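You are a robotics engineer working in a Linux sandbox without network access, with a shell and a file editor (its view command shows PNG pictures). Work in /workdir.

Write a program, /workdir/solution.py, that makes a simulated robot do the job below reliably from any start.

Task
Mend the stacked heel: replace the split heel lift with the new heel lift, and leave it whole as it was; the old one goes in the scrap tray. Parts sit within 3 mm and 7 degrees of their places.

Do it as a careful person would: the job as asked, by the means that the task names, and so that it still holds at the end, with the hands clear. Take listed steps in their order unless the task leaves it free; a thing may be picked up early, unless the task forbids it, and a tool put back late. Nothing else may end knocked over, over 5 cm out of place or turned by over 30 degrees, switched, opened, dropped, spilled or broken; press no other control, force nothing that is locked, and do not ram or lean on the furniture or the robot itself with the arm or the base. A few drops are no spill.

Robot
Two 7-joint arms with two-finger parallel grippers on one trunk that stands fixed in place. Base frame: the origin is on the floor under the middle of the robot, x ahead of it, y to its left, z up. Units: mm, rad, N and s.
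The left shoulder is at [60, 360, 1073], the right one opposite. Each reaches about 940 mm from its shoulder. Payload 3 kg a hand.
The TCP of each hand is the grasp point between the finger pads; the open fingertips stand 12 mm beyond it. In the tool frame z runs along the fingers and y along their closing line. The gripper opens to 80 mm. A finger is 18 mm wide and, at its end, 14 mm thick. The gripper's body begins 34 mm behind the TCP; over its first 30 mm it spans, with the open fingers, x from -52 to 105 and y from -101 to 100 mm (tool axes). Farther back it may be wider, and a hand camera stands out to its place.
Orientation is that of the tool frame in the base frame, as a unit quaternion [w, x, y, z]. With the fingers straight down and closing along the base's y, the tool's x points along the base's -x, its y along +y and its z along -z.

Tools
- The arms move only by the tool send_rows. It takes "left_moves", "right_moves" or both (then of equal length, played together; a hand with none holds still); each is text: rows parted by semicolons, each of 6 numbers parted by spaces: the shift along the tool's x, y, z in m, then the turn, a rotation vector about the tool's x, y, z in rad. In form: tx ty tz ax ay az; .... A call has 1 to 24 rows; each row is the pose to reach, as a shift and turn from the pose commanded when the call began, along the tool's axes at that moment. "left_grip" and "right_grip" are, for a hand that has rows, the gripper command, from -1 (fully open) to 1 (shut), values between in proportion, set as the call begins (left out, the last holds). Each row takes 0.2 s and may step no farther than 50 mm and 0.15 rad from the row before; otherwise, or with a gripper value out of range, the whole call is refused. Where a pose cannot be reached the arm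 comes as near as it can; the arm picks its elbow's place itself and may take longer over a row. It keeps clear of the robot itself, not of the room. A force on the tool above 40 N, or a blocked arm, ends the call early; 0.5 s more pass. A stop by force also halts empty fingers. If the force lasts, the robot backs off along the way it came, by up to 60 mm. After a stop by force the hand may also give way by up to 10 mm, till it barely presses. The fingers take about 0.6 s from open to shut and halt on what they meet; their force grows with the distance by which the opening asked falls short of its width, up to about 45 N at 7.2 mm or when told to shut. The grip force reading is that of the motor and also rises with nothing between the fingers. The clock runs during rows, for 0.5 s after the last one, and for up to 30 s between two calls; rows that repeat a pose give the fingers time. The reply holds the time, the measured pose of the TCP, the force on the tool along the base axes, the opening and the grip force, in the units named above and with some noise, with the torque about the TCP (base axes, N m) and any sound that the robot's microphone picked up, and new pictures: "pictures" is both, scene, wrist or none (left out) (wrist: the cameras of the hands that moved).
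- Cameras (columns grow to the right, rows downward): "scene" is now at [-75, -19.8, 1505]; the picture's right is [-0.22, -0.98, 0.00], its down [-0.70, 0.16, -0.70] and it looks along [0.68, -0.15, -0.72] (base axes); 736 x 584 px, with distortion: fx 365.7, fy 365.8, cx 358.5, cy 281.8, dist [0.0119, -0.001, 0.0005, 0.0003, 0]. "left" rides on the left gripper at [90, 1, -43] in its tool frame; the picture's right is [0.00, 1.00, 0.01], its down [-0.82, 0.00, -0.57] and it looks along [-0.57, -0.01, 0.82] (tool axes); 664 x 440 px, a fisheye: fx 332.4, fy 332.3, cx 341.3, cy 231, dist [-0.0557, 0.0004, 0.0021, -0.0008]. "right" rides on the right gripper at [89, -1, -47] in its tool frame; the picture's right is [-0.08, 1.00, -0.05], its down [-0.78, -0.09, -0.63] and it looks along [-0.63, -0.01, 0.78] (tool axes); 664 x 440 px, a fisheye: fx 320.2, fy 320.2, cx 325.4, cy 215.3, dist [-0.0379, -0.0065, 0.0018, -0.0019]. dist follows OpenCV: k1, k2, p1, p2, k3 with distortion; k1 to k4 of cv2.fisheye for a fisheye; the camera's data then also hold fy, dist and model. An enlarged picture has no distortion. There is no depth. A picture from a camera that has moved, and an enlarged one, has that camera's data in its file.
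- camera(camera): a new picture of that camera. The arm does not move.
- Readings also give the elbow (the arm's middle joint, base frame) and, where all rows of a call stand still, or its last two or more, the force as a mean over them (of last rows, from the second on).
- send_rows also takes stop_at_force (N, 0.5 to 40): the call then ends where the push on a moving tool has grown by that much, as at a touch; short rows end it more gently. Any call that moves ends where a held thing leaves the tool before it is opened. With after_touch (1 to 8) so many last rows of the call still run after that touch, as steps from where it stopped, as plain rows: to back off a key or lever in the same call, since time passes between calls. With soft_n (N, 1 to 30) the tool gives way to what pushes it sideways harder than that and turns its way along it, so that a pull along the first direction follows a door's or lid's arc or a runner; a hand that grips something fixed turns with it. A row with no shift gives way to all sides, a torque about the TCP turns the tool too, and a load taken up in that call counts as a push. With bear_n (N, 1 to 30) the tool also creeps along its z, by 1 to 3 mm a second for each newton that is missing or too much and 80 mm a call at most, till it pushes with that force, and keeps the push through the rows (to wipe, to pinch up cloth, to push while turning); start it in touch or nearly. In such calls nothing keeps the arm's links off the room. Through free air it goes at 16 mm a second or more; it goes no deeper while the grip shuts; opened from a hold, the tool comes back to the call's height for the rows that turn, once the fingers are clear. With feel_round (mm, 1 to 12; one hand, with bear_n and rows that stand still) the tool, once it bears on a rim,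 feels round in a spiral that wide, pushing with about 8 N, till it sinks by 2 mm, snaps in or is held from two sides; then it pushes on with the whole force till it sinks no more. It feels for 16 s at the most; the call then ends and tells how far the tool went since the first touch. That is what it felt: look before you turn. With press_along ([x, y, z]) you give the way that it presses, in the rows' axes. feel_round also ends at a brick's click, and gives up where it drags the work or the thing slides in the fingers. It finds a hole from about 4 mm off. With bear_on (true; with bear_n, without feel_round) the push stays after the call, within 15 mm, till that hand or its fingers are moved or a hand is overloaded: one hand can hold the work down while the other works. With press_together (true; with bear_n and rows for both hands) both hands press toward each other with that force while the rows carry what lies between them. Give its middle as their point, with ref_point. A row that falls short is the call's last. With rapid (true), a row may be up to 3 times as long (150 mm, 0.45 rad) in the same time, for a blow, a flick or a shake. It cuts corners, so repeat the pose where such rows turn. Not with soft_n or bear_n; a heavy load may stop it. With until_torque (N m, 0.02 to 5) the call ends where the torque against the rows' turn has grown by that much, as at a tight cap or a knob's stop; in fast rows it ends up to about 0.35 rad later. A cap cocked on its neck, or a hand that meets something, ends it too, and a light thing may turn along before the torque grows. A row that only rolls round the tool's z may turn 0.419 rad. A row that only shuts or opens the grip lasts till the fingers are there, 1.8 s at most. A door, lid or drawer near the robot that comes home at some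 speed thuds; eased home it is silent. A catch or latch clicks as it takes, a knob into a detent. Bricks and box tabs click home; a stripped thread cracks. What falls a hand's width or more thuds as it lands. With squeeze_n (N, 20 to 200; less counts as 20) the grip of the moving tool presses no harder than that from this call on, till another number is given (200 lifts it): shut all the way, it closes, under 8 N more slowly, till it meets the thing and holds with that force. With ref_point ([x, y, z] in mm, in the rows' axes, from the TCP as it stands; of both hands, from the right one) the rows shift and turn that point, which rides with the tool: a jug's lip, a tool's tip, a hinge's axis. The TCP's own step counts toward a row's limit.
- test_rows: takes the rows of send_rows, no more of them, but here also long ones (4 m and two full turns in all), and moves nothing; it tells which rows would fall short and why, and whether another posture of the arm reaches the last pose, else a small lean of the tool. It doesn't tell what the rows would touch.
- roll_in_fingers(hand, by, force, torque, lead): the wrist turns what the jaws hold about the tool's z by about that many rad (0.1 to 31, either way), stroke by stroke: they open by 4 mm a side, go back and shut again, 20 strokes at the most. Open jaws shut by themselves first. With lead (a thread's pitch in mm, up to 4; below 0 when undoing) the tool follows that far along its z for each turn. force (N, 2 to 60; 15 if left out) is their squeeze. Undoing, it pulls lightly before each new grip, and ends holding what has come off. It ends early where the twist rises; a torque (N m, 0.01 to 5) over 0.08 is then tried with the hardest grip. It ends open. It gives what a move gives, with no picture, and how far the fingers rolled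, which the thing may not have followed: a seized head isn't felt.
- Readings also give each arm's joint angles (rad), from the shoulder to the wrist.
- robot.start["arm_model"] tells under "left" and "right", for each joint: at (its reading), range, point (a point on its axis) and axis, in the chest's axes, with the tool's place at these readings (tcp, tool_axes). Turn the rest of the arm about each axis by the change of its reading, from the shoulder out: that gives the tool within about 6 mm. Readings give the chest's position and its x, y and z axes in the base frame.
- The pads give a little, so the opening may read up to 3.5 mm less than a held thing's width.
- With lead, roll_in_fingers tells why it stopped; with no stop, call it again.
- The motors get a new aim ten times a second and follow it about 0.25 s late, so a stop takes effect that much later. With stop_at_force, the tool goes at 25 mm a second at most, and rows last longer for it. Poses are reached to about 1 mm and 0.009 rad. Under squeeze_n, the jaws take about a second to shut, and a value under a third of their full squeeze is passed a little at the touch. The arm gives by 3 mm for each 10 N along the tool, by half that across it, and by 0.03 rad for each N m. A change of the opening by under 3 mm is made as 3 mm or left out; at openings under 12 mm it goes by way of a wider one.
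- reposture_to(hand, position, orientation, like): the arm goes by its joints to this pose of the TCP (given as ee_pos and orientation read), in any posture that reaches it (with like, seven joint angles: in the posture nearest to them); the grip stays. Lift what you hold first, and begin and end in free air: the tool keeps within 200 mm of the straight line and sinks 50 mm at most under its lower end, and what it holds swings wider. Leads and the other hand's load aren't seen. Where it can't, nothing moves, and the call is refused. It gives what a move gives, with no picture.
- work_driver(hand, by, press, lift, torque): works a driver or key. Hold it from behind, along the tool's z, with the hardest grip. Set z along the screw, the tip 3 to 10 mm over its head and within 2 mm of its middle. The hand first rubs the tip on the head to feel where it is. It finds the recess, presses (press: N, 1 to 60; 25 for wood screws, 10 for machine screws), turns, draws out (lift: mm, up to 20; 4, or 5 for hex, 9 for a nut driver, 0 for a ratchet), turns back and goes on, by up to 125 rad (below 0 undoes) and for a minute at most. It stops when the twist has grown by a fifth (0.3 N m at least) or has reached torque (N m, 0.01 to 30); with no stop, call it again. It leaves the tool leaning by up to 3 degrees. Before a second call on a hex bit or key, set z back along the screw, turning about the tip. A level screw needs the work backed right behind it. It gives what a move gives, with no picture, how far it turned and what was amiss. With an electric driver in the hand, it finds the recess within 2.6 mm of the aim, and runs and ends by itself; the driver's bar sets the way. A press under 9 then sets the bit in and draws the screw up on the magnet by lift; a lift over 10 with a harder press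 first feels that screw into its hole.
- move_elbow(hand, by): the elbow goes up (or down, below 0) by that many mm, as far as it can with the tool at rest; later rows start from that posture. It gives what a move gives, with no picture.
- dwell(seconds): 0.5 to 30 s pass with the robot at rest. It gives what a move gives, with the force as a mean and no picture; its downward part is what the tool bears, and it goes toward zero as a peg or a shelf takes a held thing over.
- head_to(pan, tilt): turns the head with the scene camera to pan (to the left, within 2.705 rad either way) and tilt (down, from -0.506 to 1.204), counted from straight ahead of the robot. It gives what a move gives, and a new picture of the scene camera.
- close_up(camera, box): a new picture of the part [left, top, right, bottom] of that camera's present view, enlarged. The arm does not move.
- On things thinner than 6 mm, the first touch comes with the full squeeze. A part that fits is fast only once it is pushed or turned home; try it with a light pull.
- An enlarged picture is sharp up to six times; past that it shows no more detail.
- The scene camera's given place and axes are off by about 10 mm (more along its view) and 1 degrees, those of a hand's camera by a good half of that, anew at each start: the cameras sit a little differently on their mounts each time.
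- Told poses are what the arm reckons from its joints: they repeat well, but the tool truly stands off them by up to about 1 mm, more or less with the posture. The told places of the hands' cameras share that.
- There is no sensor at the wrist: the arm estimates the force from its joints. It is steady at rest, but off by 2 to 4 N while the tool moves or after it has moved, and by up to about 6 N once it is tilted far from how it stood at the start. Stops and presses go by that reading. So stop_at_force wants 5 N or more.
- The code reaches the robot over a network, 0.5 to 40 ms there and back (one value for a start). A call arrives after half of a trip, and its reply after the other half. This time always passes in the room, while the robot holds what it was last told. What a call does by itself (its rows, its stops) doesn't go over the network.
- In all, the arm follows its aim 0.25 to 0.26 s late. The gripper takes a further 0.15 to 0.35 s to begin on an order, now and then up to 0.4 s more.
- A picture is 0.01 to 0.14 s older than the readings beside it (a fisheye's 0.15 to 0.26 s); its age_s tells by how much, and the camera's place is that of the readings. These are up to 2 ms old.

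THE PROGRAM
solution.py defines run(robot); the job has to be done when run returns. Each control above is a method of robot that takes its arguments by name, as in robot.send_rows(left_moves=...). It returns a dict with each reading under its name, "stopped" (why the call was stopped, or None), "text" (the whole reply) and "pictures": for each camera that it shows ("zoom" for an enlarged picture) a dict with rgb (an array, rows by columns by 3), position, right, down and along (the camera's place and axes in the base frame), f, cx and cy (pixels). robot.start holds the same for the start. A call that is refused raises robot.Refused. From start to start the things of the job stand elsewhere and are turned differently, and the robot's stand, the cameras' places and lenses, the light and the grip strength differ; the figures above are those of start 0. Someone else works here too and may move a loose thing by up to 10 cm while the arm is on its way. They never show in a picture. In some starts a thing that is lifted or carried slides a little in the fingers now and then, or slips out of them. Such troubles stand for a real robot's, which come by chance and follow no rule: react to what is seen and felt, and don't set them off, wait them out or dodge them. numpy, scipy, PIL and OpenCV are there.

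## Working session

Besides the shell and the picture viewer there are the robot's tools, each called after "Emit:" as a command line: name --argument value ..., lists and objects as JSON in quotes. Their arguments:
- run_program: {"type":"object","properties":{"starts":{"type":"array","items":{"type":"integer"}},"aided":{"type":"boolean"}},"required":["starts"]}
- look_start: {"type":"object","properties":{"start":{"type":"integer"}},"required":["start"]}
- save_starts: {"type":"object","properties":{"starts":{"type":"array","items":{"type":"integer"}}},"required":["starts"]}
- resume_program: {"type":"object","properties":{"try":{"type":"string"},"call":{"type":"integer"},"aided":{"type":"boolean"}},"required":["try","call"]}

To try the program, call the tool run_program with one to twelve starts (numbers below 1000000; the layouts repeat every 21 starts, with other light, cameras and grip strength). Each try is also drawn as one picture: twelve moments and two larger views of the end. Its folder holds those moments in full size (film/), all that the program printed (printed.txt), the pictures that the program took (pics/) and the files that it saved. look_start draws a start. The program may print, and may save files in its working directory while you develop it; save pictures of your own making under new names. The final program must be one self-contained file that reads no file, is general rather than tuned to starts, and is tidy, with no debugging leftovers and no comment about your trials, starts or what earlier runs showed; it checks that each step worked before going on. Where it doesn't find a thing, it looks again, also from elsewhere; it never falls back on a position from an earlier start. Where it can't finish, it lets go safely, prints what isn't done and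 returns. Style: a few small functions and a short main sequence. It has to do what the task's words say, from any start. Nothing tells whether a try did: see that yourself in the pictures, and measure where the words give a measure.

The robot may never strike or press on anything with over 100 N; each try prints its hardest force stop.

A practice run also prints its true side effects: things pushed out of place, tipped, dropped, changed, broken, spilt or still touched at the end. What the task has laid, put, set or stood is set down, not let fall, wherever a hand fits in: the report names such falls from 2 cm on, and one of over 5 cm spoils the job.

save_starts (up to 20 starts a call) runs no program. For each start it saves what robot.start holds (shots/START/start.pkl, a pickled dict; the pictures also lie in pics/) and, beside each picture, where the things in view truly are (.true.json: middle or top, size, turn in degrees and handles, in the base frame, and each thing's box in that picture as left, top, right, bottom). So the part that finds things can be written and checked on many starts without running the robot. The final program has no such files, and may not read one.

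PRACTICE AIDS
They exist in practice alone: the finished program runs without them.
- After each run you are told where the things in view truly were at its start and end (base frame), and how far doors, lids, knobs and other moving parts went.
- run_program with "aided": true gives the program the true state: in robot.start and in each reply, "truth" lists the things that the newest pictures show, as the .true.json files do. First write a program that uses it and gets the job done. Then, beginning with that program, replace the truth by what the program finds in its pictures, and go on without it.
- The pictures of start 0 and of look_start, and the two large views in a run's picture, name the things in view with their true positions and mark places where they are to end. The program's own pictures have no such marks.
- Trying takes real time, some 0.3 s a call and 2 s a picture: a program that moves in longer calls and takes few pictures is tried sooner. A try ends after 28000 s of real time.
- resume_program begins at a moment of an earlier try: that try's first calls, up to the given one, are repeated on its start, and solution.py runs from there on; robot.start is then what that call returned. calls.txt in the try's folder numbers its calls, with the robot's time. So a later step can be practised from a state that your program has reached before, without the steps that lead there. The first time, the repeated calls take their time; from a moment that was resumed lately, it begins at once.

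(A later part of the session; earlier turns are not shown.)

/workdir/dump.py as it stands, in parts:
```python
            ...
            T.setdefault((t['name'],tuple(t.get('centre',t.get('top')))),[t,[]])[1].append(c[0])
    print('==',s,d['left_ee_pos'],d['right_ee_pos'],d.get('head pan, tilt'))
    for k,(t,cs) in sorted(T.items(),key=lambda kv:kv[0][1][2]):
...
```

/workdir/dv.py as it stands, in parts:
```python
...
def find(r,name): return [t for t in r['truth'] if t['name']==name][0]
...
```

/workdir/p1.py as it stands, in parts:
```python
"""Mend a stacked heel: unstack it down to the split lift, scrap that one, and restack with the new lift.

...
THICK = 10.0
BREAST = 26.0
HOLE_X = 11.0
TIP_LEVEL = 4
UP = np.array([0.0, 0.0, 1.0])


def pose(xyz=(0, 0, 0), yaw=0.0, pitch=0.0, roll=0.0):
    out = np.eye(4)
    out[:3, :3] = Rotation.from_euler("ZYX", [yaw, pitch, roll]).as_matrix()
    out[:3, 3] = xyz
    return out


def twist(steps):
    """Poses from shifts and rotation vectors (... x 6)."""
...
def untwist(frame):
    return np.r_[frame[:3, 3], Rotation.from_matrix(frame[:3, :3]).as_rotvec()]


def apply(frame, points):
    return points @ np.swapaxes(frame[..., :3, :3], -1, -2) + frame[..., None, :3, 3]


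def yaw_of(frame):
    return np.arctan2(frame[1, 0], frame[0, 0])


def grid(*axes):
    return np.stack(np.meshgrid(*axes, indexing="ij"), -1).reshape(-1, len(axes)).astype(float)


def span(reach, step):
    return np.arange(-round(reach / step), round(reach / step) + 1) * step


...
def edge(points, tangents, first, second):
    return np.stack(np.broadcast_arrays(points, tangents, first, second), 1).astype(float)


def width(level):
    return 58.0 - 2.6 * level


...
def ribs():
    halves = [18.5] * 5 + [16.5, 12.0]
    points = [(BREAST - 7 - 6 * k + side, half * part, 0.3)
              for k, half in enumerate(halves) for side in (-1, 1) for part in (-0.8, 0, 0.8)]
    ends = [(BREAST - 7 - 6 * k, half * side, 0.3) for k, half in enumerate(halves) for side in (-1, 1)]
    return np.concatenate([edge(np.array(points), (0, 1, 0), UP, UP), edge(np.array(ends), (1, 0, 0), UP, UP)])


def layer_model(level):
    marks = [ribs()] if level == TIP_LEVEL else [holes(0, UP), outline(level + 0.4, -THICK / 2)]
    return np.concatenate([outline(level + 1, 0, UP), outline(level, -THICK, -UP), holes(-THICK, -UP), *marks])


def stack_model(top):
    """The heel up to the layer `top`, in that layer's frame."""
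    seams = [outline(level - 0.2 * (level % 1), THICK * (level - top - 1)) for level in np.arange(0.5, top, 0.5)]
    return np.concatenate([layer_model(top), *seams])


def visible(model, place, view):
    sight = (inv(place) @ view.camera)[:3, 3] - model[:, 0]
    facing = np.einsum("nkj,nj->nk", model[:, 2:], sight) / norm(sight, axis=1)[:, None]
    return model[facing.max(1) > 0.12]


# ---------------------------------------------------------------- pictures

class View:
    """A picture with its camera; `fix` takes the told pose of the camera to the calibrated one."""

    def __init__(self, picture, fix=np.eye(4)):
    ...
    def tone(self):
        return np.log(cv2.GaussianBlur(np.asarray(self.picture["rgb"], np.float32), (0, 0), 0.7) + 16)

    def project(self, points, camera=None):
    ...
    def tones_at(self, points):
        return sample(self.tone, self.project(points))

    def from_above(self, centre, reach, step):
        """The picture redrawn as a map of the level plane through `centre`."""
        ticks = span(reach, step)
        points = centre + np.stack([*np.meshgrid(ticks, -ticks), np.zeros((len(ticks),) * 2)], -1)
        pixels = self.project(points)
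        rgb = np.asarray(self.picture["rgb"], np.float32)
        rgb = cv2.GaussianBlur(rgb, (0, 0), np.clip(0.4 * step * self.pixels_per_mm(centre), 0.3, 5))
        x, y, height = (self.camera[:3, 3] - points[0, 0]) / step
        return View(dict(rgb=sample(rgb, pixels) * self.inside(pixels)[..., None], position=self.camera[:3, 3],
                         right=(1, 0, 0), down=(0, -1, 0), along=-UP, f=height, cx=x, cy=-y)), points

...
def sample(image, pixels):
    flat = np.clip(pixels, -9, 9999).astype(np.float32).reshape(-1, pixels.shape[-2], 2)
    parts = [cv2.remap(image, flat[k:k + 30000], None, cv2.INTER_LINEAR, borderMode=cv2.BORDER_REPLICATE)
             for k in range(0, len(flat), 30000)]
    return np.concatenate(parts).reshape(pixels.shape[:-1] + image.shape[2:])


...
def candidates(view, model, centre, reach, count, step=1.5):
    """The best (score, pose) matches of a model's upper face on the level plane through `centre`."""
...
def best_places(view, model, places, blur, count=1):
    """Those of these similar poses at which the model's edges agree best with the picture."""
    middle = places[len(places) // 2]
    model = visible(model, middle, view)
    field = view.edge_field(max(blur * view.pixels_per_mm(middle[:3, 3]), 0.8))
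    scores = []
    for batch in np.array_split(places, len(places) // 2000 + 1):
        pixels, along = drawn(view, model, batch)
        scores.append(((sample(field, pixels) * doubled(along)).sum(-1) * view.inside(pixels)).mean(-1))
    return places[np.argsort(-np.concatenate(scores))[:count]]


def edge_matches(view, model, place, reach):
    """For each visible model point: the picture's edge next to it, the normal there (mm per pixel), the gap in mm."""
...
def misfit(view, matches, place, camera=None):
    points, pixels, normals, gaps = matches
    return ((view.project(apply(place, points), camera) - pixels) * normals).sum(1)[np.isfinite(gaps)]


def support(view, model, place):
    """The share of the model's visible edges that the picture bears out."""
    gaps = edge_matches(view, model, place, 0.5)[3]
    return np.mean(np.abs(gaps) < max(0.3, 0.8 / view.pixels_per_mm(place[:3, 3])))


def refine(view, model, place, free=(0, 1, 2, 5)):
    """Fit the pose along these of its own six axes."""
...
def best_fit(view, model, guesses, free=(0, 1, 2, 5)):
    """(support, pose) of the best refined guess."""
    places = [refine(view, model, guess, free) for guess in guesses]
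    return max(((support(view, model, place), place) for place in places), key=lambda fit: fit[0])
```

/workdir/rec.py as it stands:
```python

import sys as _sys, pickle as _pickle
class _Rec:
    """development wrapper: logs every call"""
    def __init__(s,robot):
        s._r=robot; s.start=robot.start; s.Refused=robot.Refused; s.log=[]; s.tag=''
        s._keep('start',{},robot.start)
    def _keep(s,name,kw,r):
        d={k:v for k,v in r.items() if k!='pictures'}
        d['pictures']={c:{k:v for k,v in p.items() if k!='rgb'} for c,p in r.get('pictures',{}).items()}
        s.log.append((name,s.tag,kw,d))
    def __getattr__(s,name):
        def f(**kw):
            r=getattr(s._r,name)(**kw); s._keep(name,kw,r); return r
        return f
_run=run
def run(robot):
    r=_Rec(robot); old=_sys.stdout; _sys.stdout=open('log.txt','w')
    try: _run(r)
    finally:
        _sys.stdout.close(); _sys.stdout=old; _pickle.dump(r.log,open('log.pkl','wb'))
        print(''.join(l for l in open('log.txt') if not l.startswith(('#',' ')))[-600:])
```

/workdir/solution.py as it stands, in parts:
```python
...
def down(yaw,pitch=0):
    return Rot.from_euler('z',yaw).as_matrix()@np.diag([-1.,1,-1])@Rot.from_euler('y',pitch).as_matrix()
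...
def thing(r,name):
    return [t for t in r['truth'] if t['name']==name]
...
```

View /workdir/v/a.png

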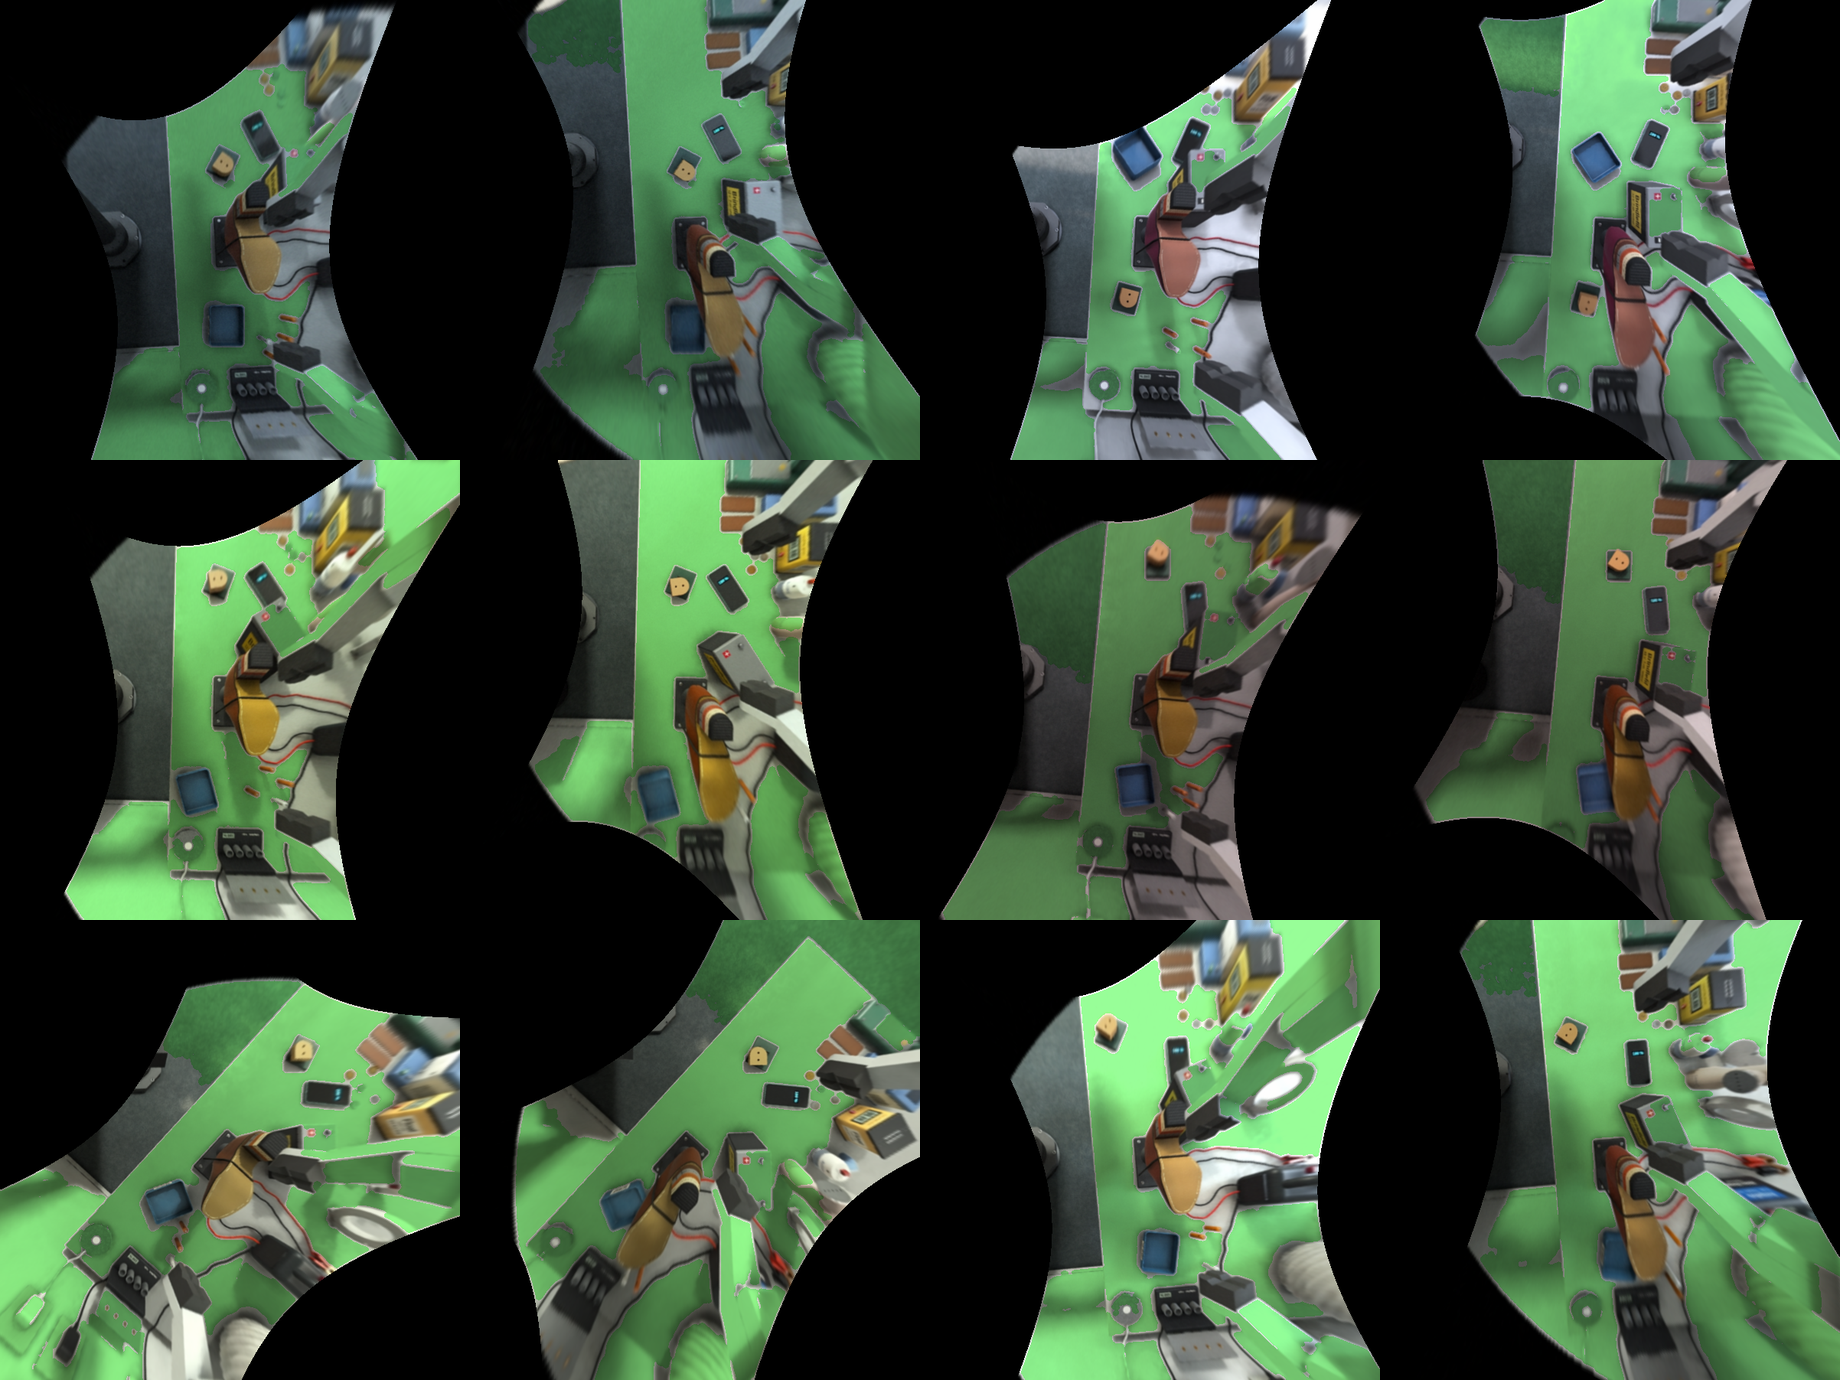

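```bash
cd /workdir; python3 - <<'E'
s=open('p1.py').read()
s=s.replace("half * part, 0.3)","half * part, 0.4)").replace("half * side, 0.3)","half * side, 0.4)")
s=s.replace("(0, 0), 0.7) + 16)","(0, 0), 0.7) + DARK)")
s=s.replace('''# ---------------------------------------------------------------- pictures
''','''# ---------------------------------------------------------------- pictures

DARK = 20.0

''')
s=s.replace('''def visible(model''','''def tray_model():
    rims = []
    for x, y in (TRAY[:2] / 2, TRAY[:2] / 2 - 3):
        rims += [edge(grid(span(x - 10, 5), (-y, y), [0]), (1, 0, 0), UP, UP),
                 edge(grid((-x, x), span(y - 10, 5), [0]), (0, 1, 0), UP, UP)]
    return np.concatenate(rims)


def visible(model''')
s=s.replace('''TIP_LEVEL = 4
''','''TIP_LEVEL = 4
HEEL_HEIGHT = 155.0
PINS_BELOW_TOP = 2.0
REST_HEIGHT = 14.0
TRAY = np.array([125.0, 105.0, 26.0])
TRAY_FLOOR = 4.0
FINGERTIP = 12.0
''')
s=s.replace('''    def from_above(self''','''    def warmth_at(self, points):
        """Red against blue, from -1 to 1, whatever the brightness."""
        rgb = np.exp(self.tones_at(points)) - DARK
        return (rgb[:, 0] - rgb[:, 2]) / (rgb.sum(1) + 3)

    def from_above(self''')
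s=s.replace('''    return places[np.argsort(-np.concatenate(scores))[:count]]
''','''    ranked, best = places[np.argsort(-np.concatenate(scores))], []
    while len(ranked) and len(best) < count:
        best.append(ranked[0])
        marks = apply(ranked, model[::12, 0])
        ranked = ranked[norm(marks - marks[0], axis=-1).max(1) > 4 * blur]
    return best
''').replace("Those of these similar poses at which","Distinct ones of these similar poses at which")
s=s.replace('''def grid(''','''def tilt_of(frame):
    return np.arccos(np.clip(frame[2, 2], -1, 1))


def raised(frame, height):
    return pose(height * UP) @ frame


def close(first, second, shift, turn):
    step = untwist(inv(first) @ second)
    return norm(step[:3]) < shift and norm(step[3:]) < turn


def wrap(angle):
    return (angle + np.pi) % (2 * np.pi) - np.pi


def grid(''')
s+='''

def fit_flat(view, model, centres, reach):
    """(support, pose) of a model that lies level near one of these points."""
    found = sorted((c for centre in centres for c in candidates(view, model, centre, reach, 1, 1.0)),
                   key=lambda c: -c[0])
    return best_fit(view, model, [place @ pose((x, 0, 0)) for _, place in found[:3] for x in (0, -6, 6)])


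def fit_camera(views, places, model, height=None):
    """The camera's correction and the thing's pose that reconcile several views of one level thing."""
    def unpack(x):
        return twist(x[:6] * (1, 1, 1, 0.01, 0.01, 0.01)), places[0] @ pose(x[6:9], 0.01 * x[9])

    def anchor(x):
        return np.r_[0.02 * x[:6], 0 if height is None else 30 * (unpack(x)[1][2, 3] - height)]

    def pose_errors(x):
        fix, place = unpack(x)
        errors = [untwist(inv(place) @ v.told @ fix @ inv(v.camera) @ p) for v, p in zip(views, places)]
        return np.r_[(np.array(errors) * (1, 1, 1, 10, 10, 50)).ravel(), anchor(x)]

    def edge_errors(x):
        fix, place = unpack(x)
        return np.concatenate([*(misfit(v, m, place, v.told @ fix) for v, m in zip(views, matches)), anchor(x)])

    matches = [edge_matches(v, model, refine(v, model, p, range(6)), 0.5) for v, p in zip(views, places)]
    x = least_squares(pose_errors, np.zeros(10), loss="soft_l1").x
    x = least_squares(edge_errors, x, loss="soft_l1").x
    return *unpack(x), np.abs(pose_errors(x)[:-7]).max()


def cracked_level(view, heel):
    """The lift whose side is crossed by the darkest upright marks."""
    marks = []
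    for level in range(TIP_LEVEL):
        dips = []
        for at in (level + 0.25, level + 0.75):
            side = np.sign((inv(heel) @ view.camera)[1, 3]) * width(at) / 2
            line = grid(np.arange(-9, BREAST - 2, 0.2), [side], [THICK * (at - TIP_LEVEL - 1)])
            light = view.tones_at(apply(heel, line)).mean(1)
            dips.append((ndimage.median_filter(light, 41, mode="nearest") - light).max())
        marks.append(min(dips))
    print("# marks", np.round(marks, 2))
    return int(np.argmax(marks)) if max(marks) > 0.15 else None
'''
open('p1.py','w').write(s)
E
cat > p2.py <<'E'


# ---------------------------------------------------------------- the bench

HAND_BODY = np.concatenate([grid((-35, -10, 20, 52), np.linspace(-105, 105, 11), (34, 70, 110)),
                            grid((-108, -85, -60), (-25, 0, 25), (34, 70, 110))])
FINGERS = grid((-10, 10), (-56, -38, 38, 56), (-FINGERTIP, 5, 20))


class Bench:
    """A map of the bench top: where it is bare, where it ends, and which space over it was seen empty."""
    STEP, REACH = 2.5, 700

    def __init__(self, centre):
        self.centre, self.height = centre, centre[2]
        self.sights, self.bare, self.lines, self.front = [], False, 0, None

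    def add(self, view, hand, loaded):
        plan, self.points = view.from_above(self.centre, self.REACH, self.STEP)
        rays = self.points - view.camera[:3, 3]
        limit = apply(hand, np.array([[-45.0 if loaded else -16.0, 0, -16]]))[0] - view.camera[:3, 3]
        seen = (rays @ np.cross(hand[:3, 1], limit) > 0) & (norm(rays, axis=2) < -1.6 * rays[..., 2])
        seen &= ndimage.minimum_filter(plan.picture["rgb"].max(2), 5) > 0
        light = plan.tone.mean(2)
        rough = cv2.morphologyEx(plan.tone, cv2.MORPH_GRADIENT, np.ones((3, 3))).max(2)
        even = seen & (rough < 0.06)
        shade = plan.tone - np.median(plan.tone[even & (light >= np.percentile(light[even], 60))], 0)
        plain = seen & (rough < 0.13) & (np.ptp(shade, axis=2) < 0.15) & (shade.mean(2) > -0.6)
        labels = ndimage.label(ndimage.binary_opening(plain, iterations=3))[0]
        bare = (labels > 0) & (np.bincount(labels.ravel())[labels] * self.STEP ** 2 > 20000)
        self.bare = np.where(seen, bare, self.bare)
        self.lines |= cv2.Canny(np.uint8(60 * (light - np.log(DARK))), 25, 50) * seen
        self.sights.append((plan, bare.astype(np.float32)))

    def find_front(self):
        """The front edge is the longest straight line that runs between the shoe and the robot."""
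        found = cv2.HoughLines(self.lines, 1, np.radians(0.25), 50)
        for distance, angle in [] if found is None else found.reshape(-1, 2):
            normal = np.array([np.cos(angle), -np.sin(angle), 0])
            offset = normal @ self.points[0, 0] + distance * self.STEP
            normal, offset = normal * np.sign(offset), abs(offset)
            if normal @ self.centre - offset > 90 and normal @ self.centre > 0.7 * norm(self.centre[:2]):
                self.front = normal, offset
                return True
        return False

    def depth(self, points):
        """How far behind the front edge."""
        return points @ self.front[0] - self.front[1]

    def room(self):
        """For each map point, the distance to the nearest thing or edge."""
        return ndimage.distance_transform_edt(self.bare & (self.depth(self.points) > 0)) * self.STEP

    def room_at(self, point):
        return sample(self.room(), self.sights[0][0].project(np.array([[*point[:2], self.height]])))[0]

    def crowding(self, hands):
        """For each hand pose, how many points of the hand's body lie in space that was not seen empty."""
        points = apply(np.array(hands), HAND_BODY)
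        empty = self.depth(points) < 10
        for plan, bare in self.sights:
            empty |= sample(bare, plan.project(points)) > 0.5
        return (~empty).sum(-1) + 1000 * (points[..., 2] < self.height + 10).any(-1)


# ---------------------------------------------------------------- an arm

class Miss(Exception):
    """A step did not work; it may be tried again."""


TOOL_TO_HAND = pose(pitch=np.pi)
STRETCH = 683.0


class Arm:
    """One arm with its camera. The hand's frame is the tool's, turned over: z up the wrist, x away from the camera."""

    def __init__(self, robot, side):
        self.robot, self.side, self.reply = robot, side, robot.start
        self.shoulder = np.add(robot.start["chest position"], robot.start["arm_model"][side]["point"][0])
        self.mid_turn = np.pi / 4 if side == "right" else -np.pi / 4
        self.aim = self.hand
        self.lens = View(robot.start["pictures"][side])
        self.mount = inv(self.hand) @ self.lens.told
        self.fix, self.calibrated, self.shut = np.eye(4), False, False

    @property
    def hand(self):
        tool = pose(self.reply[f"{self.side}_ee_pos"])
        tool[:3, :3] = Rotation.from_quat(np.roll(self.reply[f"{self.side}_orientation"], -1)).as_matrix()
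        return tool @ TOOL_TO_HAND

    @property
    def opening(self):
        return self.reply[f"{self.side}_grip_width"]

    @property
    def loaded(self):
        return self.shut and self.opening > 5 and self.reply[f"{self.side}_grip_force"] > 5

    def bearing(self, point):
        return np.arctan2(point[1] - self.shoulder[1], point[0] - self.shoulder[0])

    def polar(self, bearing, radius, z, pitch=0.0):
        return pose((*self.shoulder[:2], z), bearing) @ pose((radius, 0, 0), pitch=pitch)

    def slack(self, hand):
        """How much farther the arm could stretch at this pose; below 0 where it, or the wrist's turn, falls short."""
        flange = (hand[:3, 3] - self.shoulder) @ hand[:3, :3] + 207 * UP
        if abs(wrap(-np.arctan2(flange[1], flange[0]) - self.mid_turn)) > 2.8:
            return -1.0
        return STRETCH - np.hypot(norm(flange[:2]) - 88, flange[2])

    def path(self, goal, step):
        """Poses along a straight line, the wrist turning the way that its stops allow."""
        ends = []
        for hand in (self.aim, goal):
            yaw, pitch, roll = Rotation.from_matrix(hand[:3, :3]).as_euler("ZYX")
            middle = self.bearing(hand[:3, 3]) + self.mid_turn
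            ends.append(np.r_[hand[:3, 3], middle + wrap(yaw - middle), pitch, roll])
        change = ends[1] - ends[0]
        count = int(max(norm(change[:3]) / step, np.abs(change[3:]).sum() / 0.14)) + 1
        return [pose(row[:3], *row[3:]) for row in np.linspace(*ends, count + 1)[1:]]

    def send(self, hands, **options):
        rows = [untwist(TOOL_TO_HAND @ inv(self.aim) @ hand @ TOOL_TO_HAND) / (1e3, 1e3, 1e3, 1, 1, 1) for hand in hands]
        options[f"{self.side}_moves"] = "; ".join(" ".join(f"{value:.5f}" for value in row) for row in rows)
        self.reply = self.robot.send_rows(**options)
        arrived = not self.reply["stopped"] and close(self.hand, hands[-1], 4, 0.04)
        print("#", self.side, self.reply["t"], show(hands[-1]), "->", show(self.hand), self.reply[f"{self.side}_force"], self.opening, self.reply[f"{self.side}_grip_force"], self.reply["stopped"] or "", self.reply.get("sound", ""))
        self.aim = self.hand if self.reply["stopped"] else hands[-1]
        return arrived

    def go(self, goal, step=35.0, **options):
        """Move in a straight line; False if the hand was stopped on the way."""
        hands = self.path(goal, step) + [goal]
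        return all(self.send(part, **options) for part in np.array_split(hands, len(hands) // 22 + 1))

    def move(self, goal, step=35.0, **options):
        if not self.go(goal, step, **options):
            raise Miss(f"the {self.side} hand did not arrive ({self.reply['stopped'] or 'out of reach'})")

    def rise(self, z):
        if self.aim[2, 3] < z - 1:
            self.move(raised(self.aim, z - self.aim[2, 3]), 25)

    def travel(self, goal, clear_z):
        """Up, across at a clear height, and down with a feel for anything in the way."""
        self.rise(clear_z)
        self.move(raised(goal, max(clear_z - goal[2, 3], 0)))
        if goal[2, 3] < clear_z:
            self.move(goal, 10, stop_at_force=12)

    def feel(self, goal, force):
        """Creep toward the goal until the hand is pushed back; gives how far above the goal it stands."""
        self.go(goal, 1.5, stop_at_force=force)
        return self.hand[2, 3] - goal[2, 3]

    def jaws(self, opening):
        self.shut = opening == 0
        self.send([self.aim] * 4, **{f"{self.side}_grip": 1 - opening / 40})

    def look(self):
        return View(self.robot.camera(camera=self.side)["pictures"][self.side], self.fix)

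    def look_at(self, point, radius):
        camera = self.hand @ self.mount @ self.fix
        pixel = self.lens.project(point[None], camera)[0]
        half = radius * self.lens.picture["f"] / norm(point - camera[:3, 3])
        return View(enlarge(self.robot, self.side, self.lens, pixel, half), self.fix)


def enlarge(robot, camera, view, pixel, half):
    half = min(half, view.size.min() / 2)
    pixel = np.clip(pixel, half, view.size - half)
    return robot.close_up(camera=camera, box=[int(v) for v in (*(pixel - half), *(pixel + half))])["pictures"]["zoom"]
E
cat > p3.py <<'E'


# ---------------------------------------------------------------- finding things

GOOD_FIT = 0.6
FACE_SPOTS = grid((-3, 3, 18), (-12, -8, 8, 12), [0])


@dataclass
class Layer:
    name: str
    level: int
    place: np.ndarray | None = None
    warmth: float | None = None

    @cached_property
    def model(self):
        return layer_model(self.level)

    def looks_like(self, view, place):
        warmth = np.median(view.warmth_at(apply(place, FACE_SPOTS)))
        print("#   warmth", self.name, round(warmth, 3), self.warmth)
        return warmth > 0.15 if self.warmth is None else abs(warmth - self.warmth) < 0.08 + 0.2 * abs(self.warmth)


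class Shop:
    """The robot and what it knows of the work."""

    def __init__(self, robot):
        self.robot = robot
        self.right, self.left = self.arms = Arm(robot, "right"), Arm(robot, "left")
        self.heel = self.bench = self.tray = None
        self.layers = []

    @property
    def clear_z(self):
        return self.heel[2, 3] + 60

    def seat(self, level):
        return raised(self.heel, THICK * (level - TIP_LEVEL))

    def on_heel(self, place):
        return norm(place[:2, 3] - self.heel[:2, 3]) < 35 and place[2, 3] > self.seat(0)[2, 3] - THICK

    def stow(self, arm):
        home = arm.polar(-0.25 * arm.mid_turn, 380, arm.shoulder[2] + 30)
        if not close(arm.aim, home, 5, 0.1):
            arm.travel(home, home[2, 3] - 80)

    def travel(self, arm, goal):
        self.stow(self.left if arm is self.right else self.right)
        arm.travel(goal, self.clear_z)


def stripe_spots(view, count):
    """Pixels that look like the heel's stripes: dark over light over red."""
    tone = cv2.blur(np.log(view.picture["rgb"] + DARK), (5, 1))
    light, red = tone.mean(2), tone[..., 0] - tone[..., 2]
    score = np.max([np.min([light - np.roll(light, k, 0), light - np.roll(light, 2 * k, 0),
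                            1.5 * (np.roll(red, -k, 0) - np.roll(red, k, 0)),
                            3.0 * (np.roll(red, -k, 0) - np.roll(red, -2 * k, 0))], 0) for k in (2, 3, 4)], 0)
    peaks = zip(*np.nonzero(score == ndimage.maximum_filter(score, 25)))
    return [peak[::-1] for peak in sorted(peaks, key=lambda p: -score[p])[:count]]


def spot_heel(shop):
    """The heel's rough pose, from the head camera."""
    arm, model = shop.right, layer_model(TIP_LEVEL)
    pan, tilt = shop.robot.start["head pan, tilt"]
    for turn in (0.0, -0.3, 0.4, -0.9):
        if turn:
            arm.move(arm.polar(turn, 420, arm.shoulder[2] + 80))
        view = View(shop.robot.head_to(pan=pan + turn, tilt=tilt)["pictures"]["scene"])
        for pixel in stripe_spots(view, 10):
            ray = view.camera[:3, 3] + np.outer(np.geomspace(600, 1600, 25), view.ray(pixel)) + 1.5 * THICK * UP
            centres = [p for p in ray if norm(p - arm.shoulder) < 950 and p[2] < arm.shoulder[2]]
            if centres:
                zoom = View(enlarge(shop.robot, "scene", view, pixel, 0.09 * view.picture["f"]))
                fit, place = fit_flat(zoom, model, centres, 50)
                print("# spot", pixel, round(fit, 2), show(place), support(zoom, stack_model(TIP_LEVEL), place))
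                if fit > GOOD_FIT and support(zoom, stack_model(TIP_LEVEL), place) > GOOD_FIT:
                    return place
    raise Miss("the heel was not found")


def viewpoint(arm, point, z, turn=0.0, aside=0.0):
    """An upright hand pose at height z, as nearly over the point as the arm reaches."""
    radius = min(norm(point[:2] - arm.shoulder[:2]), 735)
    return arm.polar(arm.bearing(point), radius, z) @ pose((0, aside, 0), turn)


def circle_round(shop, arm, model, place):
    """Views of a level thing from several sides, and its pose as each of them has it."""
    views, places = [], []
    for turn, aside, height in ((0, 70, 40), (1.3, 0, 30), (0, -70, 110), (0, 0, 0), (-0.8, 0, 70), (-1.4, 0, 0)):
        shop.travel(arm, viewpoint(arm, place[:3, 3], shop.clear_z + height, turn, aside))
        view = arm.look_at(place[:3, 3] - THICK * UP, 65 if views else 90)
        depths = span(12, 6) if views else span(48, 8)
        fit, found = fit_flat(view, model, place[:3, 3] + np.outer(depths, UP), 35 if views else 60)
        print("# circle", round(fit, 2), show(found))
        if fit > GOOD_FIT:
            place = found
            views.append(view)
            places.append(found)
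    if len(views) < 5:
        raise Miss(f"the {arm.side} camera had too few good views to be calibrated")
    return views, places


def calibrate(arm, views, places, model, height=None):
    """Correct the arm's camera so that its views agree; one view may be left out as a misfit."""
    for odd in (None, *range(len(views))):
        kept = [k for k in range(len(views)) if k != odd]
        fix, place, worst = fit_camera([views[k] for k in kept], [places[k] for k in kept], model, height)
        print("# calib", odd, untwist(fix).round(3), show(place), round(worst, 2))
        if worst < 2.5:
            arm.fix, arm.calibrated = fix, height is not None
            return place
    raise Miss(f"the views of the {arm.side} camera do not agree")


def press_top(shop, level, force):
    """Press on the stack with the fingertips, either side of the pins; gives the height of its top."""
    arm, touching = shop.right, raised(shop.seat(level), FINGERTIP)
    shop.travel(arm, raised(shop.heel, 45))
    arm.jaws(14)
    arm.feel(raised(touching, -25), force)
    height = arm.hand[2, 3] - FINGERTIP
    arm.rise(shop.clear_z)
    arm.jaws(80)
    return height


def measure_heel(shop):
    """Find the heel, calibrate the right hand's camera on it and tell which lift is split."""
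    arm, model = shop.right, stack_model(TIP_LEVEL)
    shop.stow(shop.left)
    shop.heel = spot_heel(shop)
    views, places = circle_round(shop, arm, model, shop.heel)
    shop.heel = calibrate(arm, views, places, model)
    shop.heel = calibrate(arm, views, places, model, press_top(shop, TIP_LEVEL, 8))
    side = np.argmax([abs((inv(p) @ v.camera)[1, 3] / (inv(p) @ v.camera)[2, 3]) for v, p in zip(views, places)])
    level = cracked_level(views[side], refine(views[side], model, places[side], range(6)))
    if level is None:
        raise Miss("no lift shows a split")
    return level


def survey(shop, radius=620.0):
    """Yield wide views of the bench from along the arm's reach."""
    arm = shop.right
    for turn in (0.0, 0.35, 0.7, -0.35):
        shop.travel(arm, arm.polar(arm.bearing(shop.heel[:3, 3]) + turn, radius, shop.clear_z + 130, 0.35))
        view = arm.look()
        shop.bench.add(view, arm.hand, arm.loaded)
        yield view


def search(shop, name, find, views=()):
    """Try `find` on the given views, then on new ones from ever other places."""
    for batch in (views, survey(shop, 660), survey(shop, 500)):
        for view in batch:
            place = find(view)
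            if place is not None:
                return place
    raise Miss(f"the {name} was not found")


def tray_in(shop, view):
    floor = grid(span(50, 10), span(40, 10), [0])
    for score, place in candidates(view, tray_model(), shop.bench.centre + TRAY[2] * UP, 600, 8, 2.5):
        blue = np.mean(view.warmth_at(apply(place, floor)) < -0.15)
        print("# tray", round(score, 2), round(blue, 2), show(place))
        if score > 0.45 and blue > 0.6:
            return refine(view, tray_model(), place, (0, 1, 5))
    return None


def layer_in(shop, view, layer):
    """Look for a loose layer in a wide view just taken, and check each likely spot in an enlarged one."""
    others = [other.place[:2, 3] for other in shop.layers if other is not layer and other.place is not None]
    centre = np.r_[view.camera[:2, 3], shop.bench.height + THICK + REST_HEIGHT / 2]
    for score, place in candidates(view, layer.model, centre, 400, 12):
        print("# cand", round(score, 2), show(place))
        if score > 0.3 and layer.looks_like(view, place) and all(norm(place[:2, 3] - xy) > 25 for xy in others):
            zoom = shop.right.look_at(place[:3, 3], 60)
            fit, found = fit_flat(zoom, layer.model, place[:3, 3] + np.outer((-7, 7), UP), 25)
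            print("# cand fit", round(fit, 2), show(found))
            if fit > GOOD_FIT and layer.looks_like(zoom, found):
                return found
    return None


def locate(shop, layer):
    """Find a layer whose place is not known: on the heel, or anywhere on the bench."""
    if layer.warmth is not None:
        shop.travel(shop.right, raised(shop.heel, 75))
        layer.place = look_again(shop.right, layer, shop.seat(layer.level))
    if layer.place is None:
        layer.place = search(shop, layer.name, lambda view: layer_in(shop, view, layer))


def look_again(arm, layer, place):
    """The layer's exact pose if it lies about there, else None."""
    view = arm.look_at(place[:3, 3], 55)
    near = place @ twist(grid(span(4, 1), span(4, 1), span(2, 2), [0], [0], span(0.08, 0.04)))
    fit, found = best_fit(view, layer.model, [place, *best_places(view, layer.model, near, 0.5, 2)])
    face = support(view, layer.model[layer.model[:, 0, 0] > 5], found)
    print("# again", layer.name, round(fit, 2), round(face, 2), show(found))
    if fit < GOOD_FIT or face < 0.45 or not layer.looks_like(view, found):
        return None
    if layer.warmth is None:
        layer.warmth = np.median(view.warmth_at(apply(found, FACE_SPOTS)))
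    return found


def look_in_hand(arm, layer):
    """Measure how the layer sits in the fingers now; `arm.grip` is the hand's pose in the layer's frame."""
    view = arm.look_at((arm.hand @ inv(arm.grip))[:3, 3], 48)
    hand = view.told @ inv(arm.mount)
    fit, found = best_fit(view, layer.model, [hand @ inv(arm.grip)], range(6))
    if fit < 0.85:
        slid = hand @ twist(grid(span(15, 1), [0], span(9, 1), [0], span(0.5, 0.05), [0])) @ inv(arm.grip)
        fit, found = best_fit(view, layer.model, [found, *best_places(view, layer.model, slid, 0.5, 6)], range(6))
    print("# in hand", layer.name, round(fit, 2), show(inv(found) @ hand), "was", show(arm.grip))
    if fit > GOOD_FIT:
        arm.grip = inv(found) @ hand
    return fit > GOOD_FIT


# ---------------------------------------------------------------- handling layers

def grip_pose(level, quarter=0, pitch=0.0):
    """The hand's pose in a layer's frame, with the fingertips just short of the layer's underside."""
    x = BREAST - (59.0 - 2.0 * level) / 2 if quarter % 2 else 3.0
    return pose((x, 0, FINGERTIP * np.cos(pitch) + 9 * abs(np.sin(pitch)) - THICK + 1.0), quarter * np.pi / 2, pitch)


def choose_grip(shop, layer):
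    """The plainest grip that an arm reaches with room for its hand."""
    if shop.on_heel(layer.place):
        return shop.right, grip_pose(layer.level)
    options = []
    for arm in shop.arms:
        for quarter, awkward in enumerate((0, 14, 6, 14)):
            for pitch in (0.0, -0.15, 0.15, -0.3, 0.3, 0.45, 0.6):
                grip = grip_pose(layer.level, quarter, pitch)
                if arm.slack(layer.place @ grip) > 0:
                    options.append((awkward + 30 * abs(pitch) + 12 * (arm is shop.left), arm, grip))
    costs = [o[0] for o in options] + shop.bench.crowding([layer.place @ o[2] for o in options]) if options else []
    if min(costs, default=1000) >= 1000:
        raise Miss(f"no hand can get at the {layer.name}")
    print("# grip", min(costs), options[np.argmin(costs)][0], options[np.argmin(costs)][1].side, show(options[np.argmin(costs)][2]))
    return options[np.argmin(costs)][1:]


def pick(shop, layer):
    """Take the layer from wherever it is; gives the arm that holds it."""
    if layer.place is None:
        locate(shop, layer)
    arm, grip = choose_grip(shop, layer)
    place, layer.place = layer.place, None
    if not arm.calibrated:
        place = calibrate(arm, *circle_round(shop, arm, layer.model, place), layer.model, place[2, 3])
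    shop.travel(arm, raised(place @ grip, 60))
    arm.jaws(80)
    place = look_again(arm, layer, place)
    if place is None:
        raise Miss(f"the {layer.name} is no longer where it was")
    arm.move(place @ grip, 5, stop_at_force=10)
    arm.jaws(0)
    arm.grip = inv(place) @ arm.hand
    if not arm.loaded or abs(arm.opening - width(layer.level)) > 6:
        arm.jaws(80)
        raise Miss(f"the fingers missed the {layer.name}")
    arm.move(raised(arm.aim, 15), 3)
    arm.move(raised(arm.aim, 35), 8)
    if not arm.loaded:
        raise Miss(f"the {layer.name} slipped out of the fingers")
    look_in_hand(arm, layer)
    return arm


def set_down(arm, hand, leeway, opening=80.0):
    """Lower what is held until it bears, and let go if that is no more than `leeway` above this hand pose."""
    arm.go(raised(hand, 5), 4, stop_at_force=8) and arm.feel(raised(hand, -1.5), 8)
    if not arm.loaded:
        raise Miss("the part slipped out of the fingers")
    if arm.hand[2, 3] - hand[2, 3] > leeway:
        raise Miss("the part met something before it was down")
    arm.move(arm.hand)
    place = arm.hand @ inv(arm.grip)
    arm.jaws(opening)
    arm.move(raised(arm.aim, 65), 15)
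    return place


def parking_spot(shop, arm, layer):
    """A pose for the layer on bare bench, where the right hand can later take it with the plain grip."""
    bench, plain = shop.bench, grip_pose(layer.level)
    room = bench.room()[::6, ::6]
    points = bench.points[::6, ::6]
    for other in shop.layers:
        if other.place is not None:
            room = np.minimum(room, norm(points[..., :2] - other.place[:2, 3], axis=2) - 35)
    spots, costs = [], []
    for point, free in zip(points[room > 50], room[room > 50]):
        for turn in (-1.5, -0.75, 0.0, 0.75, 1.5, 2.3, 3.1):
            spot = pose(point + THICK * UP, shop.right.bearing(point) + turn)
            slack = shop.right.slack(spot @ plain)
            if slack > 10 and arm.slack(spot @ arm.grip) > 5:
                spots.append(spot)
                costs.append(norm(point[:2] - arm.aim[:2, 3]) / 50 + abs(wrap(yaw_of(spot @ arm.grip) - yaw_of(arm.aim)))
                             + max(68 - free, 0) / 3 + max(90 - bench.depth(point), 0) / 10 + max(60 - slack, 0) / 20)
    if not spots:
        raise Miss("there is no free spot on the bench")
    costs = costs + bench.crowding(spots @ plain) + bench.crowding(spots @ arm.grip)
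    print("# spot", len(spots), min(costs), show(spots[np.argmin(costs)]))
    return spots[np.argmin(costs)]


def park(shop, arm, layer):
    """Set the held layer down on the bench."""
    spot = parking_spot(shop, arm, layer)
    shop.travel(arm, raised(spot @ arm.grip, 130))
    shop.bench.add(arm.look(), arm.hand, True)
    print("# room", shop.bench.room_at(spot[:3, 3]))
    if shop.bench.room_at(spot[:3, 3]) < 42:
        raise Miss("the spot on the bench is no longer free")
    look_in_hand(arm, layer)
    arm.move(raised(spot @ arm.grip, 30), 10, stop_at_force=10)
    set_down(arm, spot @ arm.grip, 7)
    layer.place = look_again(arm, layer, spot)


def tray_pose(shop, arm, layer):
    """A hand pose that lays the held layer on the tray's floor, leaning only where the arm is too short."""
    hands, costs = [], []
    body = np.concatenate([apply(inv(arm.grip), layer.model[:, 0]), grid((-9, 9), (-46, 46), [-FINGERTIP])])
    for yaw, pitch, x, y in grid(np.radians(np.arange(0, 360, 15)), (0, -0.15, -0.3, 0.3, 0.5), span(16, 8), span(16, 8)):
        hand = pose((x, y, 0), yaw, pitch)
        points = apply(hand, body)
        gap = (TRAY[:2] / 2 - 3 - np.abs(points[:, :2])).min()
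        hand = raised(shop.tray @ hand, TRAY_FLOOR - TRAY[2] - points[:, 2].min())
        if gap > 3 and arm.slack(hand) > 0:
            hands.append(hand)
            costs.append(40 * abs(pitch) - min(gap, 12) + abs(wrap(yaw_of(hand) - yaw_of(arm.aim))))
    if not hands:
        return None
    costs = costs + shop.bench.crowding(hands) / 2
    print("# tray pose", min(costs), show(hands[np.argmin(costs)]))
    return hands[np.argmin(costs)] if min(costs) < 400 else None


def scrap(shop, arm, layer):
    """Lay the held layer in the tray, which is looked at again on the way down."""
    for height in (190, 100):
        hand, known = tray_pose(shop, arm, layer), shop.tray
        if hand is None:
            raise Miss("the tray is out of reach")
        shop.travel(arm, raised(hand, height)) if height > 100 else arm.move(raised(hand, height), 10, stop_at_force=12)
        shop.tray = search(shop, "scrap tray", lambda view: tray_in(shop, view), [arm.look()])
        if norm(shop.tray[:2, 3] - known[:2, 3]) > 8 or not close(arm.aim, raised(hand, height), 5, 0.1):
            raise Miss("the tray is no longer where it was")
    look_in_hand(arm, layer)
    hand = tray_pose(shop, arm, layer)
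    arm.move(raised(hand, 40), 10, stop_at_force=10)
    place = set_down(arm, raised(hand, 1.5), 8, arm.opening + 9)
    layer.place = look_again(arm, layer, pose((*place[:2, 3], shop.bench.height + TRAY_FLOOR + THICK), yaw_of(place)))


def stack(shop, arm, layer):
    """Thread the held layer on to the pins; one that sits awkwardly in the hand is set down to be taken anew."""
    plain, seat = grip_pose(layer.level), shop.seat(layer.level)
    if arm is shop.right and close(arm.grip, plain, 12, 0.2):
        shop.travel(arm, raised(shop.heel, THICK + 8) @ arm.grip)
        if look_in_hand(arm, layer) and close(arm.grip, plain, 12, 0.2):
            arm.move(raised(shop.heel, THICK + 3) @ arm.grip, 3, stop_at_force=8)
            set_down(arm, seat @ arm.grip, shop.heel[2, 3] - seat[2, 3] + THICK - PINS_BELOW_TOP - 4)
            layer.place = look_again(arm, layer, seat)
            return
    park(shop, arm, layer)


def is_parked(shop, layer):
    return not shop.on_heel(layer.place)


def is_scrapped(shop, layer):
    return (np.abs(apply(inv(shop.tray) @ layer.place, layer.model[:, 0])[:, :2]) < TRAY[:2] / 2).all()


def is_stacked(shop, layer):
    return close(layer.place, shop.seat(layer.level), 2.8, 0.1)


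def recover(shop, why):
    print(f"Trying again: {why}")
    for arm in shop.arms:
        if not arm.loaded and arm.opening < 75:
            arm.jaws(80)
        arm.go(raised(arm.aim, max(shop.clear_z - arm.aim[2, 3], 0)), 15)


def bring(shop, layer, put, is_done):
    """Pick and put a layer until it is seen where it should be."""
    for _ in range(10):
        try:
            arm = next((arm for arm in shop.arms if arm.loaded), None)
            if arm is None and layer.place is None:
                locate(shop, layer)
            if arm is None and is_done(shop, layer):
                return
            put(shop, arm or pick(shop, layer), layer)
        except Miss as why:
            recover(shop, why)
    raise Miss(f"could not {put.__name__} the {layer.name}")


def press_home(shop):
    for force in (28, 34, 36):
        height = press_top(shop, TIP_LEVEL, force)
        print("# pressed", height - shop.heel[2, 3])
        if height < shop.heel[2, 3] + 0.45:
            return
    raise Miss("the rubber tip did not go home")


# ---------------------------------------------------------------- the job

def mend(shop):
    level = measure_heel(shop)
    upper = [Layer("rubber tip" if k == TIP_LEVEL else f"lift {k + 1}", k, shop.seat(k)) for k in range(TIP_LEVEL, level, -1)]
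    split, new = Layer("split lift", level, shop.seat(level)), Layer("new lift", level)
    shop.layers = [*upper, split, new]
    shop.bench = Bench(shop.heel[:3, 3] - HEEL_HEIGHT * UP)
    views = list(survey(shop))
    shop.bench.find_front()
    print("# front", shop.bench.front, shop.bench.depth(shop.heel[:3, 3]))
    shop.tray = search(shop, "scrap tray", lambda view: tray_in(shop, view), views)
    locate(shop, new)
    for layer in upper:
        bring(shop, layer, park, is_parked)
    bring(shop, split, scrap, is_scrapped)
    for layer in (new, *reversed(upper)):
        bring(shop, layer, stack, is_stacked)
    press_home(shop)


def run(robot):
    shop = Shop(robot)
    try:
        mend(shop)
        print("The heel is mended.")
    except Miss as why:
        print(f"Not done: {why}")
    for arm in shop.arms:
        shop.stow(arm)
E
cat >> rec.py <<'E'
def show(T):
    e=np.degrees(Rotation.from_matrix(T[:3,:3]).as_euler('ZYX'))
    return '[%.1f %.1f %.1f | %.1f %.1f %.1f]'%(*T[:3,3],*e)
E
cat > build.sh <<'E'
cat p1.py p2.py p3.py rec.py > solution.py; python3 -c "import solution"
E
sh build.sh
```

```text
(no output)
```

Emit:
run_program --starts '[0]' --aided true

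```text
start 0: the program ran to its end; ended at 39 s after 18 calls; force stops 1, the hardest at 139 N; side effects: none; picture: runs/006_start0/film.png
truly, at the start (base frame, mm): heel lift middle [723.0, -245.0, 828.0], turned -90.0 degrees; new heel lift middle [635.0, -494.0, 737.0], turned 154.0 degrees; heel lift middle [723.0, -247.0, 848.0], turned -90.0 degrees; heel lift middle [723.0, -248.0, 858.0], turned -90.0 degrees; rubber heel tip middle [723.0, -249.0, 868.0], turned -90.0 degrees; split heel lift middle [723.0, -246.0, 838.0], turned -90.0 degrees; heel scrap top [657.0, -7.0, 722.0], turned -113.0 degrees; scrap tray middle [657.0, -7.0, 731.0], turned -113.0 degrees; lift rest middle [642.0, -494.0, 725.0], turned -124.0 degrees
truly, at the end (base frame, mm): heel lift middle [723.0, -245.0, 828.0], turned -90.0 degrees; new heel lift middle [635.0, -494.0, 737.0], turned 154.0 degrees; heel lift middle [723.0, -247.0, 848.0], turned -90.0 degrees; heel lift middle [723.0, -248.0, 858.0], turned -90.0 degrees; rubber heel tip middle [723.0, -249.0, 868.0], turned -90.0 degrees; split heel lift middle [723.0, -246.0, 838.0], turned -90.0 degrees; heel scrap top [657.0, -7.0, 722.0], turned -113.0 degrees; lift rest middle [642.0, -494.0, 725.0], turned -124.0 degrees
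truly, parts that move: bobble remover power slides from 0 (shut) to 14 (open) mm: 0 at the start, 0 to 0 on the way, 0 at the end; battery charger switch slides from 0 (shut) to 14 (open) mm: 0 at the start, 0 to 0 on the way, 0 at the end
Not done: the right hand did not arrive (stopped in row 5 (right hand): the force on the tool passed its limit at 139 N (the readings are from after the stop); the commanded pose is now the measured one)
```

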